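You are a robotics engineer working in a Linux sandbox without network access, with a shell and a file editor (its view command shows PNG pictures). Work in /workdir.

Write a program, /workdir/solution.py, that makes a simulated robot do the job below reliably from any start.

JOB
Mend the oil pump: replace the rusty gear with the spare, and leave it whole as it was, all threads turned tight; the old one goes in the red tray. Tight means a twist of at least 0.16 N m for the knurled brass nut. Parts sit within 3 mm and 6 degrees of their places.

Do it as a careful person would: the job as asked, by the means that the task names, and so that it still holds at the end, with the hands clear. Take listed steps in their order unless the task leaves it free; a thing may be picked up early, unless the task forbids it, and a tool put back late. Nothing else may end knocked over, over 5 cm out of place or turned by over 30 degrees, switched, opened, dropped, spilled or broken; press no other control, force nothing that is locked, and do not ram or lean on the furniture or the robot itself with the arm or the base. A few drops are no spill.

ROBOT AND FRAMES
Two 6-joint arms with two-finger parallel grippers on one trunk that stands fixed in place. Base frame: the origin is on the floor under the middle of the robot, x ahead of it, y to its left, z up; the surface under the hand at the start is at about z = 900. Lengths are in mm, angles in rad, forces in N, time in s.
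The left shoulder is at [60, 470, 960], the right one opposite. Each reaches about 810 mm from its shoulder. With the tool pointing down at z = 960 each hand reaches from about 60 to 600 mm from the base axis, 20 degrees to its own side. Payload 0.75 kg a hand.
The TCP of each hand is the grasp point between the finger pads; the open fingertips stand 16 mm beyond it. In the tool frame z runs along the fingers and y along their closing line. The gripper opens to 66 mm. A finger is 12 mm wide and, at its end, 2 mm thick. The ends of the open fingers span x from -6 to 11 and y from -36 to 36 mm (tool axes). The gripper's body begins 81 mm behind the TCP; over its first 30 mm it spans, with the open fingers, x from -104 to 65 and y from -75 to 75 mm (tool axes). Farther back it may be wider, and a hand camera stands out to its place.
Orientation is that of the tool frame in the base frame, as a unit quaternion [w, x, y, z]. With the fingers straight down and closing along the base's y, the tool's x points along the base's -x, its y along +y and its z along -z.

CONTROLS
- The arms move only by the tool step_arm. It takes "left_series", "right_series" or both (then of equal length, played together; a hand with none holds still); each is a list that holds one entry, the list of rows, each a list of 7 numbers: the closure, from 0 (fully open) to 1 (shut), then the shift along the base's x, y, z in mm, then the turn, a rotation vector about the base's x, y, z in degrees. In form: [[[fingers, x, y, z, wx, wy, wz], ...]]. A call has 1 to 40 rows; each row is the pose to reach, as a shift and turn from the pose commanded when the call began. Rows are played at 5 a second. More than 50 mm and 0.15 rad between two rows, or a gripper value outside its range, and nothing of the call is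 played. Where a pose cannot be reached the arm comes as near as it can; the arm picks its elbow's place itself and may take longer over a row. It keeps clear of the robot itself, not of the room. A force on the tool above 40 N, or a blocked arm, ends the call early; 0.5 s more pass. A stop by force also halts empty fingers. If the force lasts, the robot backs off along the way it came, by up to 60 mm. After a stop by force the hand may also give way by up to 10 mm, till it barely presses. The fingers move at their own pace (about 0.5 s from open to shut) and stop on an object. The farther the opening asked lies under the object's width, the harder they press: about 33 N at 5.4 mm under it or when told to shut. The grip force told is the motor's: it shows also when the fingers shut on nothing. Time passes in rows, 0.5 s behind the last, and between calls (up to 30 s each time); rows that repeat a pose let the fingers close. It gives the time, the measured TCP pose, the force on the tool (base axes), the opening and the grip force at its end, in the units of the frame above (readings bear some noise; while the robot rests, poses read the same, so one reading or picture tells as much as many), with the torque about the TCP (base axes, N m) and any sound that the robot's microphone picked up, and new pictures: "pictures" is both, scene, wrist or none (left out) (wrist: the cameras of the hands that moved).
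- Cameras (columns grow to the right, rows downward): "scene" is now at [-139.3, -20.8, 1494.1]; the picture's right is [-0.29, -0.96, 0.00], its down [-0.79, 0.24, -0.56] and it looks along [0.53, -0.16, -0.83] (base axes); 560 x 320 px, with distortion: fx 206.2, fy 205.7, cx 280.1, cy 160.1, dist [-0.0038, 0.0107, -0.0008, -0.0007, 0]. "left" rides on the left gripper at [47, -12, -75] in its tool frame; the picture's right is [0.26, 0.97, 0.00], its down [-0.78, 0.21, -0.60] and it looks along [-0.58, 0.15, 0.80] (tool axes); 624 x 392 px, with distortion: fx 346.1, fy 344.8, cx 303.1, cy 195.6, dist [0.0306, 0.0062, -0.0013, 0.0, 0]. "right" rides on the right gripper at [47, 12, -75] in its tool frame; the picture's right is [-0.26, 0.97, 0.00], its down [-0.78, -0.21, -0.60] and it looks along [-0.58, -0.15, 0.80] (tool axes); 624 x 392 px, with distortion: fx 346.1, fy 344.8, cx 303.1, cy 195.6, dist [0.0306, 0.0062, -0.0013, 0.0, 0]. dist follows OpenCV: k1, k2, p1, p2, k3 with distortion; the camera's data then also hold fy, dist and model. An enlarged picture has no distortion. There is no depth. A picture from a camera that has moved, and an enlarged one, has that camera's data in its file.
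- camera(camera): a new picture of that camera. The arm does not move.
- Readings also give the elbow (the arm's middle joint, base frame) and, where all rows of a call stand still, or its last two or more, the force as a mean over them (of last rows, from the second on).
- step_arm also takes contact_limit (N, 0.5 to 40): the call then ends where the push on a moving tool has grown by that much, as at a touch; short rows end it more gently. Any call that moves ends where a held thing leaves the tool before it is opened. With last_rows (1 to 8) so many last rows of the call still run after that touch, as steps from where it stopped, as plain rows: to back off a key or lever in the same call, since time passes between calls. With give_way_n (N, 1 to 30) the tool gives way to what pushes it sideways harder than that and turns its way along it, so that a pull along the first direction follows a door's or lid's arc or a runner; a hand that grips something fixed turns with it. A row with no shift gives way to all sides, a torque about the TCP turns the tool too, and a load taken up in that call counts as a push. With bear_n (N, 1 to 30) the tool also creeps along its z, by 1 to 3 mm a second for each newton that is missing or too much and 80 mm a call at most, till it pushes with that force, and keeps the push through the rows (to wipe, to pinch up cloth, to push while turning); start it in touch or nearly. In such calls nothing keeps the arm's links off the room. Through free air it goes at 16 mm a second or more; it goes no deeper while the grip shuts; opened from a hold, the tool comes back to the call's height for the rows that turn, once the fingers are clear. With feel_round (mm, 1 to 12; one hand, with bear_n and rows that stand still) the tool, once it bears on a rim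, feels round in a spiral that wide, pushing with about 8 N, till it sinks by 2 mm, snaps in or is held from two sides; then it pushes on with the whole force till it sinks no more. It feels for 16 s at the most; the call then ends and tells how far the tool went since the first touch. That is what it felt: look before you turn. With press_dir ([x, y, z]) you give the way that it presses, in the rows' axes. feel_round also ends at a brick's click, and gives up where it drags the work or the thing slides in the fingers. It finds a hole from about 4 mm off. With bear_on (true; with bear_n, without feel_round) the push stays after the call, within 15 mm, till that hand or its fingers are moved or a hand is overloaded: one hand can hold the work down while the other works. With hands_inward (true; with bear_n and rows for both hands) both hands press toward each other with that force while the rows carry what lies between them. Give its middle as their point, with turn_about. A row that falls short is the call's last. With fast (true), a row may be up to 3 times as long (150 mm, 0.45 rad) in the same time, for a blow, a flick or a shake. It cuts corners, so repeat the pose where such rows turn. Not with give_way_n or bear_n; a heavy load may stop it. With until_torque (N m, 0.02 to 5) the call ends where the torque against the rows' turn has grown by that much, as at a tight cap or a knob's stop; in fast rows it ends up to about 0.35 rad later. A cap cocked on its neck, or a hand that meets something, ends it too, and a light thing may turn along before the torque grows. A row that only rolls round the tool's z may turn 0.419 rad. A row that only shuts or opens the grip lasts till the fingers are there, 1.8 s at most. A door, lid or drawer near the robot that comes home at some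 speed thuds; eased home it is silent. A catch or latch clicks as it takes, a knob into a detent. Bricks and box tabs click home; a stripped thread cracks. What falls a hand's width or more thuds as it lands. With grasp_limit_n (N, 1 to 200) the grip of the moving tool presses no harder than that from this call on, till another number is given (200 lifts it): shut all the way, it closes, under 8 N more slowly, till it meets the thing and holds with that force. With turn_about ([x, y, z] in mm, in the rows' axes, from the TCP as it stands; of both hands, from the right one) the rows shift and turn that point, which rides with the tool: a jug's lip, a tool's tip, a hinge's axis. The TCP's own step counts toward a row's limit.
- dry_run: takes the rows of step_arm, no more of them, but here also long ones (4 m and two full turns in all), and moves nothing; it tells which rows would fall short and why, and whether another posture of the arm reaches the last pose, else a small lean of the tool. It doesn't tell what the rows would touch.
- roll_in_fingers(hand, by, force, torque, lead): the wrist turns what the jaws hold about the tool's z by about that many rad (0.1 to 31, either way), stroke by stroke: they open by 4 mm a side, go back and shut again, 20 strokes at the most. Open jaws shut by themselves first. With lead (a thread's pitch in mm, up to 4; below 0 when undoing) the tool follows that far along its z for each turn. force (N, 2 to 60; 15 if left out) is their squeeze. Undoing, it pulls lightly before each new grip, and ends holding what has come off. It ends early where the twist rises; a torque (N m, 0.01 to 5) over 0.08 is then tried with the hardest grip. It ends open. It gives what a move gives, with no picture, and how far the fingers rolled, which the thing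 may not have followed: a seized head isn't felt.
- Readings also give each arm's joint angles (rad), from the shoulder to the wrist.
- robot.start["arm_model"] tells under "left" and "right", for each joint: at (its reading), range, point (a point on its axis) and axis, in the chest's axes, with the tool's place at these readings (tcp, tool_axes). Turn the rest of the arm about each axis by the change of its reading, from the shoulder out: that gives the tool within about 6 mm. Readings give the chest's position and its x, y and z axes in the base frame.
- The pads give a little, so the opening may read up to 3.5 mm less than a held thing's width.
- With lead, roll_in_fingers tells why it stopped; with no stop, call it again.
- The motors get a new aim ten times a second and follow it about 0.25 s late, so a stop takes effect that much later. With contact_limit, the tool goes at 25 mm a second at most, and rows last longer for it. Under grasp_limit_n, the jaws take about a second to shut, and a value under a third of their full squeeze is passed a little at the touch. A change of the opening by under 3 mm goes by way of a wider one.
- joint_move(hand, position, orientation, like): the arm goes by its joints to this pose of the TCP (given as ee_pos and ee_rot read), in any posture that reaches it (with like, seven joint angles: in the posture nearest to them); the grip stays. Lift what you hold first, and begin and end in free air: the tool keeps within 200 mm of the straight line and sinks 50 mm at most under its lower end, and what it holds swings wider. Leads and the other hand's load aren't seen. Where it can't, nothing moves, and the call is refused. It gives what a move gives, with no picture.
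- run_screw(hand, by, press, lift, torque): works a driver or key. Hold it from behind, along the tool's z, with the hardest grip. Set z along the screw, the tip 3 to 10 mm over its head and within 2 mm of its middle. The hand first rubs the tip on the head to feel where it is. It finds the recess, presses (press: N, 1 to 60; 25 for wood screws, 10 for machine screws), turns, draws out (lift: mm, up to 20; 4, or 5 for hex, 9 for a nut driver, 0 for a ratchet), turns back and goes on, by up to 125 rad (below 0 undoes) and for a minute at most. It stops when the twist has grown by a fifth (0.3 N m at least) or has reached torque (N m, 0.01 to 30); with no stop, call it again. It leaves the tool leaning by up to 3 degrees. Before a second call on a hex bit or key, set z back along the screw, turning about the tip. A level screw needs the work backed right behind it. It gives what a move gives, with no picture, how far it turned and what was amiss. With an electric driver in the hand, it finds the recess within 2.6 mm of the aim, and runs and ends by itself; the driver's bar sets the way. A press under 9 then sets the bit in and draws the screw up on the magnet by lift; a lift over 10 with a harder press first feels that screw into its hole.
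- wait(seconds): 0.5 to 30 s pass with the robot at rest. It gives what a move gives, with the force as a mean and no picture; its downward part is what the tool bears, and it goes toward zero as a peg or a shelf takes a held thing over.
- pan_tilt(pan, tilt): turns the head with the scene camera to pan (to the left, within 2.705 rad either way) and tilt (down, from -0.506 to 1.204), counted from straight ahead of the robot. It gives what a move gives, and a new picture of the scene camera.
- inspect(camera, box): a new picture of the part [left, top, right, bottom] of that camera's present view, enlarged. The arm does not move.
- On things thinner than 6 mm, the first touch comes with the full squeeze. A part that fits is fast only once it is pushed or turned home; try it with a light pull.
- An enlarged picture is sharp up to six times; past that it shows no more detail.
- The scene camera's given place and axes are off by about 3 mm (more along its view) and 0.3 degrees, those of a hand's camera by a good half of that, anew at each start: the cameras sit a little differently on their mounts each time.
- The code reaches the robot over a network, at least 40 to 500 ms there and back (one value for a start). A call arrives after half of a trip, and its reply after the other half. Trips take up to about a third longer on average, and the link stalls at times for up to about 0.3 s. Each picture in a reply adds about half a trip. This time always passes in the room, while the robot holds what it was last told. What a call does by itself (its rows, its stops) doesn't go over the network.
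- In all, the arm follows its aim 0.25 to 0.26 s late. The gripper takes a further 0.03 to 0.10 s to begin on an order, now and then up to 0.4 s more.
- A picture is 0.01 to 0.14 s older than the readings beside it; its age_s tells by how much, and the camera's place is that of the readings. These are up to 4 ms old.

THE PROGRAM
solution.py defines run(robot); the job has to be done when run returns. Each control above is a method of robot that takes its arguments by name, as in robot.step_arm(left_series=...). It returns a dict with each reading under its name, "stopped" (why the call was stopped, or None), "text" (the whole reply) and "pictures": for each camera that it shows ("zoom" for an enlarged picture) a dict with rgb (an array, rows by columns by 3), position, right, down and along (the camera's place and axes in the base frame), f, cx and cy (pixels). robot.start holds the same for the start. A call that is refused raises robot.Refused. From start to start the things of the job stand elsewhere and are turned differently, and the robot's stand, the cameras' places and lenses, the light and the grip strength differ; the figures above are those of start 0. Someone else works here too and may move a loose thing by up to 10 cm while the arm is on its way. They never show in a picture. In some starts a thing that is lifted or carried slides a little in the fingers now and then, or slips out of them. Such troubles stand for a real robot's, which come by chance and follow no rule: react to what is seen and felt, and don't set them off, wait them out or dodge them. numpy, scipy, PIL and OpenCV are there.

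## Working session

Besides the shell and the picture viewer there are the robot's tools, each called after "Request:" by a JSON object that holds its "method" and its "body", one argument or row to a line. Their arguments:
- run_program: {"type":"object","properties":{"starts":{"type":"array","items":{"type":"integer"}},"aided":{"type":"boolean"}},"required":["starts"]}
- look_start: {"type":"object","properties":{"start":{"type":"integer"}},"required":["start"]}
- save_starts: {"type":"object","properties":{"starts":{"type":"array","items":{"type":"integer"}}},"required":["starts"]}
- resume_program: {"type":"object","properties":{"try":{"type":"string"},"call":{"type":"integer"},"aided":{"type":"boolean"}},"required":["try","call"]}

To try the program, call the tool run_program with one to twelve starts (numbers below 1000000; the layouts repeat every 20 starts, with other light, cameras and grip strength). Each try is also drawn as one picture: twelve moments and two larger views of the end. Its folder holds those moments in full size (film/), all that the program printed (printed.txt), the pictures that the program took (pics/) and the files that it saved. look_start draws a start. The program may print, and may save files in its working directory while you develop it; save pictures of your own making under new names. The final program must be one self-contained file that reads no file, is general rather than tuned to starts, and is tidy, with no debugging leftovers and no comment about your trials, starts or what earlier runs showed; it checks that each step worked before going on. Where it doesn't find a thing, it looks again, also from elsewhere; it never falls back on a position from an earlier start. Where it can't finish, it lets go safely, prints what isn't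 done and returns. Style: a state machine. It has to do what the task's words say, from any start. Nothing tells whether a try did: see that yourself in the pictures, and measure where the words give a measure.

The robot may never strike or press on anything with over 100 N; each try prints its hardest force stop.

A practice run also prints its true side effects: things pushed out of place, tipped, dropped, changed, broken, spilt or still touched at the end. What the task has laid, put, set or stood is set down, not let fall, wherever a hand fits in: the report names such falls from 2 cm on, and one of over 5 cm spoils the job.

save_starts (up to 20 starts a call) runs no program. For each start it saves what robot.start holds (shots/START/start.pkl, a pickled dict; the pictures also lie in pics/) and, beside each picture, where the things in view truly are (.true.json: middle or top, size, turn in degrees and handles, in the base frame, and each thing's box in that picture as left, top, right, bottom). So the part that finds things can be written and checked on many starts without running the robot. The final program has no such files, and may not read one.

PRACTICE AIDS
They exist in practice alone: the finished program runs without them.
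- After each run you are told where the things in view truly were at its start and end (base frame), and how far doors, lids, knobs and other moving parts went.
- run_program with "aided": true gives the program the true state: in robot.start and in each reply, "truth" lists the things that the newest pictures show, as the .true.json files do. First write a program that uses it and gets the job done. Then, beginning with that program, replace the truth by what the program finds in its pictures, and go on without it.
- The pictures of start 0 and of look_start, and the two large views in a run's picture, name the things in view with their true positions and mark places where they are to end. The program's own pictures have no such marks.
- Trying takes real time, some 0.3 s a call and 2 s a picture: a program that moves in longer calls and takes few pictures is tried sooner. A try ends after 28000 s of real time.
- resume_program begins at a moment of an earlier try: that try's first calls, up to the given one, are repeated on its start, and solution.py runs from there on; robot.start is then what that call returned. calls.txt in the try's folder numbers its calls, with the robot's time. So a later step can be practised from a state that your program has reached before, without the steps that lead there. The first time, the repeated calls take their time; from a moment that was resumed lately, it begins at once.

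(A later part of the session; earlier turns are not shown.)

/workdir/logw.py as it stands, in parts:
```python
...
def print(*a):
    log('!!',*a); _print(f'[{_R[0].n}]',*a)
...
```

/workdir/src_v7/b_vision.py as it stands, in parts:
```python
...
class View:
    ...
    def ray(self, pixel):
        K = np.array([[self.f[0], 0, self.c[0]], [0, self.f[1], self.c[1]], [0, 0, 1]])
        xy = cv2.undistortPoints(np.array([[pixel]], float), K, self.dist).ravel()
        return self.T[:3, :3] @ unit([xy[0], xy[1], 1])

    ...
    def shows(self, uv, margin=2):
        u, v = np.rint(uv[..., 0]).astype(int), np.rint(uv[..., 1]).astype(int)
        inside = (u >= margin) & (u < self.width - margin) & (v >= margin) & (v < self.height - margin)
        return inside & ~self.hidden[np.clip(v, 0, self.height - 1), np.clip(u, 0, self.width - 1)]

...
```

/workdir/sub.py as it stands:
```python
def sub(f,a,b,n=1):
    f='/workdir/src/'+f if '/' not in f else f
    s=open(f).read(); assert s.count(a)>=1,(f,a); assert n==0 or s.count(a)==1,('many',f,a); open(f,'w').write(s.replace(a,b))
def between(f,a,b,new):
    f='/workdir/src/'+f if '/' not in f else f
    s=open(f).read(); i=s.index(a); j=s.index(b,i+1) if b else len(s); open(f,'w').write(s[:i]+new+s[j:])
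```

```bash
cd /workdir && cat src/b_vision.py
```

```text
# ---------------------------------------------------------------- pictures and edge fitting

BRIGHT, WARM, ORANGE = range(3)      # the channels in which edges are sought


class View:
    """One picture with its camera: T is the camera's pose, hidden marks pixels to ignore."""

    def __init__(self, picture):
        self.rgb = np.asarray(picture["rgb"])
        self.height, self.width = self.rgb.shape[:2]
        axes = np.array([picture["right"], picture["down"], picture["along"]], float).T
        self.T = pose(picture["position"], Rotation.from_matrix(axes).as_matrix())
        self.f = np.array([picture["f"], picture.get("fy", picture["f"])], float)
        self.c = np.array([picture["cx"], picture["cy"]], float)
        self.dist = np.array(picture.get("dist", np.zeros(5)), float)
        self.hidden = np.zeros((self.height, self.width), bool)
        r, g, b = self.rgb.astype(np.float32).transpose(2, 0, 1)
        grey = (r + g + b) / 3
        self.channels = np.dstack([24 * np.sqrt(grey + 8), 20 * (r - b) / np.sqrt(grey + 30),
                                   40 * np.minimum(r - g, 1.5 * (g - b)) / np.sqrt(grey + 30)])
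        self._slopes = {}

    def pixels(self, points):
        """Pixels of points that are given in the camera's own frame."""
        points = np.asarray(points, float)
        xy = np.clip(points[..., :2] / np.maximum(points[..., 2:], 1.0), -3, 3)
        k1, k2, p1, p2 = self.dist[:4]
        x, y = xy[..., 0], xy[..., 1]
        r2 = np.minimum(x * x + y * y, 2.5)
        radial = 1 + r2 * (k1 + k2 * r2)
        bent = np.stack([x * radial + 2 * p1 * x * y + p2 * (r2 + 2 * x * x),
                         y * radial + 2 * p2 * x * y + p1 * (r2 + 2 * y * y)], -1)
        return bent * self.f + self.c

    def project(self, points):
        return self.pixels(apply(inv(self.T), points))

    def ray(self, pixel):
        K = np.array([[self.f[0], 0, self.c[0]], [0, self.f[1], self.c[1]], [0, 0, 1]])
        xy = cv2.undistortPoints(np.array([[pixel]], float), K, self.dist).ravel()
        return self.T[:3, :3] @ unit([xy[0], xy[1], 1])

    def at_height(self, pixel, z):
        d = self.ray(pixel)
        return self.T[:3, 3] + d * (z - self.T[2, 3]) / min(d[2], -1e-3)

    def shows(self, uv, margin=2):
        u, v = np.rint(uv[..., 0]).astype(int), np.rint(uv[..., 1]).astype(int)
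        inside = (u >= margin) & (u < self.width - margin) & (v >= margin) & (v < self.height - margin)
        return inside & ~self.hidden[np.clip(v, 0, self.height - 1), np.clip(u, 0, self.width - 1)]

    def slope(self, uv, normal, channel, blur):
        """How steeply each sample's channel falls along its normal, at the pixels uv (samples x places x 2)."""
        if blur not in self._slopes:
            soft = cv2.GaussianBlur(self.channels, (0, 0), blur)
            self._slopes[blur] = [cv2.Sobel(soft, cv2.CV_32F, *order, ksize=3) * (math.hypot(blur, 1) / 3.2) for order in ((1, 0), (0, 1))]
        uv, samples = uv.astype(np.float32), np.arange(len(uv))
        across, down = (cv2.remap(g, uv[..., 0], uv[..., 1], cv2.INTER_LINEAR)[samples, :, channel.astype(int)] for g in self._slopes[blur])
        return -(across * normal[:, :1] + down * normal[:, 1:])


class Solid:
    """A convex piece of a part. cue = (channel, sign, weight) tells how its outline shows:
    sign 1 where the piece is higher in that channel than its background, -1 lower, 0 either."""

    def __init__(self, points, cue=None):
        points = np.asarray(points, float)
        hull = ConvexHull(points)
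        self.cue, self.corners = cue, points[hull.vertices]
        self.middle = self.corners.mean(0)
        self.radius = np.linalg.norm(self.corners - self.middle, axis=1).max()
        self.planes, face = np.unique(hull.equations.round(5), axis=0, return_inverse=True)
        face = face.ravel()
        edges = np.array([(face[i], face[j], *np.delete(hull.simplices[i], k)) for i, around in enumerate(hull.neighbors)
                          for k, j in enumerate(around) if i < j and face[i] != face[j]])
        self.faces, self.ends = edges[:, :2], points[edges[:, 2:]]

    def at(self, T):
        other = copy.copy(self)
        other.corners, other.middle, other.ends = (apply(T, p) for p in (self.corners, self.middle, self.ends))
        normals = self.planes[:, :3] @ T[:3, :3].T
        other.planes = np.c_[normals, self.planes[:, 3] - normals @ T[:3, 3]]
        return other

    def gap(self, other):
        """The distance to another solid; beyond 20 mm it may be told too small."""
        coarse = math.dist(self.middle, other.middle) - self.radius - other.radius
        if coarse > 20:
            return coarse
        mine = np.arange(len(self.corners) + len(other.corners)) < len(self.corners)
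        corners = np.r_[self.corners - self.middle, self.middle - other.corners]
        return nnls(np.c_[corners, 1e4 * mine, 1e4 * ~mine].T, [0, 0, 0, 1e4, 1e4], maxiter=500)[1]

    def outline(self, eye):
        front = self.planes[:, :3] @ eye + self.planes[:, 3] > 0
        return self.ends[front[self.faces[:, 0]] != front[self.faces[:, 1]]]

    def entry(self, eye, rays, margin=0.0):
        """The part of each ray's length at which it enters the solid; infinite where it does not."""
        start = self.planes[:, :3] @ eye + self.planes[:, 3] + margin
        rate = rays @ self.planes[:, :3].T
        rate[np.abs(rate) < 1e-9] = 1e-9
        cross = -start / rate
        enter = np.where(rate < 0, cross, 0).max(1, initial=0)
        return np.where(enter < np.where(rate >= 0, cross, 1).min(1, initial=1), enter, np.inf)

    def hides(self, eye, points):
        rays = points - eye
        reach = np.clip(rays @ (self.middle - eye) / (rays ** 2).sum(1), 0, 1)
        hidden = np.linalg.norm(eye + rays * reach[:, None] - self.middle, axis=1) < self.radius
        if hidden.any():
            hidden[hidden] = self.entry(eye, rays[hidden], 0.25) < 1
        return hidden


class Line:
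    """A crease on a face of a part, seen from the side that `facing` points to; the cue is that of its inside."""

    def __init__(self, points, cue, facing=Z, closed=True, inside=None):
        points = np.asarray(points, float)
        self.ends = np.stack([points, np.roll(points, -1, 0)], 1)[:None if closed else -1]
        self.middle = points.mean(0) if inside is None else np.asarray(inside, float)
        self.cue, self.facing = cue, np.asarray(facing, float)

    def at(self, T):
        other = copy.copy(self)
        other.ends, other.middle, other.facing = apply(T, self.ends), apply(T, self.middle), T[:3, :3] @ self.facing
        return other

    def outline(self, eye):
        return self.ends if (eye - self.middle) @ self.facing > 0 else self.ends[:0]


def placed(shape, T):
    return [piece.at(T) for piece in shape]


def headroom(solids):
    return min(solid.corners[:, 2].min() for solid in solids) - BENCH


class Edges:
    """Points on the edges of a part that a view should show, in the part's own frame.
    Others are solids, in the outer frame, that may stand in the way."""

    def __init__(self, view, part, T, others=(), spacing=4.0):
        local = inv(view.T) @ T
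        eye = inv(local)[:3, 3]
        rows = [np.zeros((0, 12))]
        for piece in part:
            ends = piece.outline(eye) if piece.cue else ()
            if not len(ends):
                continue
            length = np.linalg.norm(np.diff(view.pixels(apply(local, ends)), axis=1)[:, 0], axis=1)
            length = np.minimum(length, 900) + 1e-6
            total = np.cumsum(length)
            marks = np.arange(spacing / 2, total[-1], spacing)
            k = np.searchsorted(total, marks)
            along = ends[k, 1] - ends[k, 0]
            at = ends[k, 1] - along * ((total[k] - marks) / length[k])[:, None]
            along /= np.linalg.norm(along, axis=1, keepdims=True)
            rows.append(np.c_[at, along, np.tile(np.r_[piece.middle, piece.cue], (len(k), 1))])
        rows = np.vstack(rows)
        seen = apply(local, rows[:, :3])
        rows = rows[(seen[:, 2] > 15) & view.shows(view.pixels(seen), -12)]
        for solid in part:
            if isinstance(solid, Solid):
                rows = rows[~solid.hides(eye, rows[:, :3])]
        for solid in others:
            rows = rows[~solid.hides(view.T[:3, 3], apply(T, rows[:, :3]))]
        self.points, self.along, self.inside = rows[:, :3], rows[:, 3:6], rows[:, 6:9]
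        self.channel, self.sign, self.weight = rows[:, 9:].T
        self.view = view

    def image(self, T):
        """Pixels of the samples and their outward normals, for the part at T."""
        local = inv(self.view.T) @ T
        uv, ahead, inside = (self.view.pixels(apply(local, p))
                             for p in (self.points, self.points + 0.3 * self.along, self.inside))
        normal = (ahead - uv)[:, ::-1] * [1, -1]
        normal /= np.linalg.norm(normal, axis=1, keepdims=True) + 1e-9
        return uv, normal * np.where(((uv - inside) * normal).sum(1) < 0, -1, 1)[:, None]

    def exposure(self, T):
        return self.weight @ self.view.shows(self.image(T)[0])

    def contrast(self, uv, normal, blur):
        s = self.view.slope(uv, normal, self.channel, blur)
        return np.where(self.sign[:, None] == 0, np.abs(s), s * self.sign[:, None]) * self.view.shows(uv)

    def seek(self, T, reach):
        """For each sample: its normal, the pixel of the nearest strong edge along it, a weight, and its most weight."""
        uv, normal = self.image(T)
        step = max(0.5, reach / 10)
        offsets = np.arange(-reach - step, reach + 1.5 * step, step)
        s = self.contrast(uv[:, None] + normal[:, None] * offsets[:, None], normal, 0.7 if reach < 5 else 1.4)
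        before, here, after = s[:, :-2], s[:, 1:-1], s[:, 2:]
        peak = (here >= before) & (here > after) & (here > 2) & (before != 0) & (after != 0)
        merit = np.where(peak, np.abs(here) / (np.abs(here) + 40) * np.exp(-(offsets[1:-1] / reach) ** 2), 0)
        i, k = np.arange(len(uv)), merit.argmax(1)
        a, b, c = before[i, k], here[i, k], after[i, k]
        offset = offsets[k + 1] + step * np.clip(0.5 * (a - c) / np.minimum(a - 2 * b + c, -1e-6), -0.5, 0.5)
        weight = np.where(peak[i, k], b * b / (b * b + 150), 0) * self.weight
        return normal, uv + normal * offset[:, None], weight, self.view.shows(uv) * self.weight

    def jacobian(self, T, normal):
        """Pixels along each normal for a shift and turn of the part (outer axes, about its origin)."""
        arm = self.points @ T[:3, :3].T
        seen = apply(inv(self.view.T), arm + T[:3, 3])
        depth = np.maximum(seen[:, 2:], 1.0)
        g = normal * self.view.f / depth
        g = np.c_[g, -(g * seen[:, :2] / depth).sum(1)] @ self.view.T[:3, :3].T
        return np.c_[g, np.cross(arm, g)]


class Fit:
    """A fitted pose: support is the weight of the edge samples that agree with it, share its part of those in view,
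    and information the inverse covariance that these samples give it."""

    def __init__(self, T, support=0.0, share=0.0, information=None):
        self.T, self.support, self.share, self.information = T, support, share, information
        self.merit = support * math.sqrt(share)

    def holds(self, support, share):
        return self.support >= support and self.share >= share


def best_of(fits, default=None):
    return max(fits, key=lambda fit: fit.merit, default=Fit(default))


def spread(mm, degrees, about=(0, 0, 0)):
    """The inverse of variances, for a pose whose turns go about a point that lies so far from its origin."""
    return carry(about).T @ np.linalg.inv(variances(mm, degrees)) @ carry(about)


def refine(view, part, T, prior, others=(), reaches=(7, 4, 2.5)):
    """Pulls the pose T of a part onto the edges of a view; prior is the inverse covariance of T."""
    first = T
    for reach in reaches:
        edges = Edges(view, part, T, others)
        if not len(edges.points):
            return Fit(T)
        normal, target, weight, shown = edges.seek(T, reach)
        scale = max(0.5, reach / 4)
        for _ in range(4):
            miss = ((target - edges.image(T)[0]) * normal).sum(1)
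            J = edges.jacobian(T, normal)
            w = weight / (1 + (miss / scale) ** 2) / (2.5 * scale) ** 2
            information = J.T @ (J * w[:, None])
            T = moved(T, np.linalg.solve(information + prior, J.T @ (miss * w) - prior @ difference(T, first)))
    support = weight @ np.exp(-(miss / 1.3) ** 2)
    return Fit(T, support, support / max(shown.sum(), 1.0), information)


def candidates(view, part, guesses, pixels, others, keep, on_level):
    """Slides each guessed pose across the picture by up to so many pixels; returns the best matching poses."""
    step = 2.0 if pixels < 25 else 3.0
    line = np.arange(-math.ceil(pixels / step), math.ceil(pixels / step) + 1) * step
    shifts = np.stack(np.meshgrid(line, line), -1).reshape(-1, 2)
    peaks = []
    for T in guesses:
        e = Edges(view, part, T, others, spacing=6.0)
        if len(e.points) < 5:
            continue
        uv, normal = e.image(T)
        s = e.contrast(uv[:, None] + shifts, normal, 1.8)
        score = (e.weight @ (s / (np.abs(s) + 20))).reshape(len(line), -1).astype(np.float32)
        tops = np.flatnonzero(score >= cv2.dilate(score, np.ones((5, 5), np.uint8)))
        sight = apply(T, np.median(e.points, 0)) - view.T[:3, 3]
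        for k in tops[np.argsort(-score.flat[tops])[:2]]:
            shift = view.T[:3, :2] @ (shifts[k] / view.f * (sight @ view.T[:3, 2]))
            if on_level:
                shift -= (sight + shift) * shift[2] / min((sight + shift)[2], -20)
            peaks.append((score.flat[k], shifted(T, shift)))
    return [T for _, T in sorted(peaks, key=lambda peak: -peak[0])[:keep]]


def locate(view, part, guesses, pixels, prior, others=(), keep=4, on_level=False):
    """The best fit of a part that lies within so many pixels of one of the guessed poses (on_level: and at its height)."""
    fits = [refine(view, part, T, prior, others) for T in candidates(view, part, guesses, pixels, others, keep, on_level)]
    return refine(view, part, best_of(fits, guesses[0]).T, prior, others, (3, 2))


def either_way(view, part, fit, prior, others):
    """The better of a fit and that of the same part turned half round, which may well have the same outline."""
    return best_of([fit, refine(view, part, spun(fit.T, math.pi), prior, others)])


class Map:
    """A view laid out on a level plane in front of the robot. Its tints are redness, yellowness and
    brightness, each counted from that of the bare bench."""

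    CELL = 2.5

    def __init__(self, view, z):
        x, y = np.meshgrid(np.arange(120, 800, self.CELL), np.arange(-800, 700, self.CELL), indexing="ij")
        self.points = np.dstack([x, y, np.full(x.shape, z)])
        self.eye = view.T[:3, 3]
        seen = apply(inv(view.T), self.points)
        uv = view.pixels(seen).astype(np.float32)
        self.shown = view.shows(uv) & (seen[..., 2] > 20)
        rgb = cv2.remap(cv2.GaussianBlur(view.rgb, (0, 0), 0.7), uv[..., 0], uv[..., 1], cv2.INTER_LINEAR).astype(np.float32)
        total = rgb.sum(2) + 30
        self.tints = np.dstack([(rgb[..., 0] - rgb[..., 1]) / total, (rgb[..., 1] - rgb[..., 2]) / total, np.log(total) / 5])
        ahead = self.shown & (np.abs(x - 450) < 170) & (np.abs(y) < 500)
        if ahead.any():
            self.tints -= np.median(self.tints[ahead], 0)

    def blurred(self, values, mm):
        return cv2.GaussianBlur((values * self.shown).astype(np.float32), (0, 0), mm / self.CELL, borderType=cv2.BORDER_CONSTANT)

    def blobs(self, tint, radius, known, near=None):
        """Places of patches with that tint and about that size, the likeliest first.
        What the known solids account for counts less."""
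        off = np.minimum(self.tints - tint, [1, 1, 0.03])
        like = np.exp(-(off ** 2).sum(2) / (2 * 0.06 ** 2))
        score = self.blurred(like, radius / 2) - self.blurred(like, radius * 1.3)
        window = np.ones((2 * int(radius / self.CELL) + 1,) * 2, np.uint8)
        peaks = (score >= cv2.dilate(score, window)) & (score > 0.04)
        points, score = self.points[peaks], score[peaks]
        score[np.any([solid.hides(self.eye, points) for solid in known] or [score < 0], 0)] *= 0.4
        if near is not None:
            score = score * (0.2 + np.exp(-((points - near)[:, :2] ** 2).sum(1) / 150.0 ** 2))
        return points[np.argsort(-score)]

    def roughness(self):
        """How much outline there is round each cell: little on the bare bench."""
        slope = np.linalg.norm(np.gradient(self.tints, axis=(0, 1)), axis=0).max(2)
        return self.blurred(np.clip(slope - 0.008, 0, 0.02) / 0.02, 12)

    def brink(self, point):
        """The bench's front edge before a point on it: (a point of the edge, the way inward). It runs along
        the straight lines that the bench's front shows, at the first of them where the light drops."""
        out, side = np.meshgrid(np.arange(60, 300, self.CELL), np.arange(-500, 600, 5.0), indexing="ij")

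        def drops(inward):
            at = point - out[..., None] * inward + side[..., None] * np.cross(Z, inward)
            cell = ((at - self.points[0, 0]) / self.CELL).astype(np.float32)
            light = cv2.remap(self.tints[..., 2], cell[..., 1], cell[..., 0], cv2.INTER_LINEAR, borderMode=cv2.BORDER_REPLICATE)
            return np.median(light[:-4] - light[4:], 1)

        inward = max(map(level, np.arange(-20, 21) * DEG), key=lambda inward: (drops(inward) ** 2).sum())
        drop = drops(inward)
        first = (drop > min(0.012, drop.max() / 2)).argmax()
        return point - out[first + 2 + drop[first:first + 6].argmax(), 0] * inward, inward
```

```bash
cd /workdir && cat logw.py ex/full.py; python - <<'E'
import ast,re
s=open('/workdir/solution.py').read(); t=ast.parse(s)
names=set()
for n in ast.walk(t):
    if isinstance(n,(ast.FunctionDef,ast.ClassDef)): names.add(n.name)
    if isinstance(n,ast.Name) and isinstance(n.ctx,ast.Store): names.add(n.id)
    if isinstance(n,ast.Attribute) and isinstance(n.ctx,ast.Store): names.add(n.attr)
    if isinstance(n,ast.arg): names.add(n.arg)
print([n for n in names if len(re.findall(r'\b'+n+r'\b',s))<2])
print(max(len(l) for l in s.splitlines()))
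E
head -16 solution.py
```

```text
import pickle as _pk, io as _io, zlib as _zl, base64 as _b64, time as _tm
UNITS=np.r_[1,1,1,[1/DEG]*3]
_LOG=open('log.txt','w'); _R=[None]; _print=print
def log(*a):
    _print(f'{_R[0].n:4d} {_R[0].t:6.1f}',*a,file=_LOG,flush=True)
def print(*a):
    log('!!',*a); _print(f'[{_R[0].n}]',*a)
class _P(_pk.Pickler):
    def persistent_id(s,o):
        if o is _R[0]: return 'robot'
        if isinstance(o,View): return 'none'
        if isinstance(o,(type,Kind)):
            for k,v in globals().items():
                if v is o and o.__module__==Kind.__module__: return k
class _U(_pk.Unpickler):
    def persistent_load(s,k): return _R[0] if k=='robot' else None if k=='none' else globals()[k]
def checkpoint(job):
    g=job.bench.ground; job.bench.ground=None
    b=_io.BytesIO(); _P(b).dump(job); job.bench.ground=g
    r=None if g is None else (g.roughness()*255).astype(np.uint8), None if g is None else g.shown
    open(f'ck_{_R[0].n}.b64','wb').write(_b64.b64encode(_zl.compress(_pk.dumps((b.getvalue(),r,_R[0].n)))))
def restore(txt):
    b,(rough,shown),n=_pk.loads(_zl.decompress(_b64.b64decode(txt))); job=_U(_io.BytesIO(b)).load(); _R[0].n=n
    if rough is not None:
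        g=Map.__new__(Map); x,y=np.meshgrid(np.arange(120,800,Map.CELL),np.arange(-800,700,Map.CELL),indexing='ij')
        g.points=np.dstack([x,y,np.full(x.shape,BENCH)]); g.shown=shown; g.roughness=lambda: rough.astype(np.float32)/255; job.bench.ground=g
    return job
def log_state(job,state,thing):
    log('==',state.name,thing.name if thing else '',f'cpu {_tm.process_time():.0f}'); checkpoint(job); _R[0].save()
class Logged:
    def __init__(s,r):
        s._r=r; s.start=r.start; s.Refused=r.Refused; s.log=[('start',{},s._strip(r.start))]; s.n=0; s.t=r.start.get('t',0); _R[0]=s; s.top=0
    def _strip(s,d):
        o=dict(d)
        if 'pictures' in o: o['pictures']={k:{a:b for a,b in p.items() if a!='rgb'} for k,p in o['pictures'].items()}
        return o
    def __getattr__(s,n):
        f=getattr(s._r,n)
        def g(**k):
            r=f(**k); s.n+=1; s.t=r.get('t',s.t); s.log.append((n,k,s._strip(r)))
            if n=='camera' and 'truth' in r:
                log('        T',*[f"{t['name'].split()[-1 if 'nut' in t['name'] or 'cover' in t['name'] else 0]}:{t['centre'][0]:.0f},{t['centre'][1]:.0f},{t['centre'][2]:.0f},y{t['yaw']:.0f},t{t['tilt']}" for t in r['truth'] if 'centre' in t and t['name'] in ('knurled brass nut','spare','rusty gear','pump cover','splined driving gear')])
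            if 'text' in r and 'head pan' in r['text']:
                tail=[l for l in r['text'].split('head pan')[1].split('\n')[1:] if l.strip() and 'picture' not in l and 'truth' not in l]
                if tail: log('        >>',*[l[:160] for l in tail])
            return r
        return g
    def save(s): _pk.dump(s.log,open('log.pkl','wb'))
def show(view,part,T,others,name):
    s=2; im=cv2.resize((255*(view.rgb[:,:,::-1]/255.)**.8).astype(np.uint8),None,fx=s,fy=s,interpolation=cv2.INTER_CUBIC)
    e=Edges(view,part,T,others)
    if len(e.points):
        uv,n=e.image(T); n,t,w,sh=e.seek(T,2)
        for p,q,ww,ss,w0 in zip(uv,t,w,sh,e.weight):
            cv2.circle(im,tuple(((p+.5)*s*16-8).astype(int)),20,(255,0,255) if ss==0 else (0,255,0) if ww>.3*w0 and np.linalg.norm(p-q)<1 else (0,0,255),-1,cv2.LINE_AA,4)
    cv2.putText(im,f'{_R[0].n} {name}',(5,30),0,1,(0,255,255),2); cv2.imwrite(f'v_{_R[0].n:04d}_{name}.jpg',im,[1,85])
def main(robot):
    Job(robot).run()
['fit_gear', 'fit_nut', 'at_height', 'lift_cover', 'tighten', 'survey', 'undo_nut', 'scrap_gear', 'fit_cover']
152
import copy
import itertools
import math
from collections import Counter, namedtuple
from enum import Enum, auto

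import cv2
import numpy as np
from scipy.optimize import nnls
from scipy.spatial import ConvexHull
from scipy.spatial.transform import Rotation

X, Y, Z = np.eye(3)
DEG = math.pi / 180
BENCH = 900.0            # the bench top; the hand cameras tie each arm's readings to it
```

```bash
cd /workdir && grep -n "\.ray(" src/*.py; python - <<'E'
from sub import *
between('b_vision.py','    def ray(self, pixel):','    def shows(self, uv','')
sub('a_geom.py','import copy\n','''"""Mends the oil pump: takes off its four nuts and its cover, lays the rusty gear in the red tray, fits the spare,
puts the cover back and turns the nuts tight.

Things are found by fitting the edges of their models to the cameras' pictures, and the same fits correct the soft
arms' readings. Job, at the end, is the state machine; Hand holds the skills, Bench what is known of the things.
"""

import copy
''')
E
python build.py && python mock.py 7 2>&1 | tail -8 && rm -rf src_v8 && cp -r src src_v8
```

```text
src/b_vision.py:47:        d = self.ray(pixel)
  right sweep lean 12 range 2.66
The nut 2 is tight at 1.00 N m.
  right sweep lean 0 range 5.70
The nut 3 is tight at 1.00 N m.
  right sweep lean 18 range 1.14
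The nut 4 is tight at 1.00 N m.
The pump is mended and the rusty gear is in the red tray.
   sim 1457 cpu 53 worst (15.0, 'right', array([ 459., -117.,  997.]))
```

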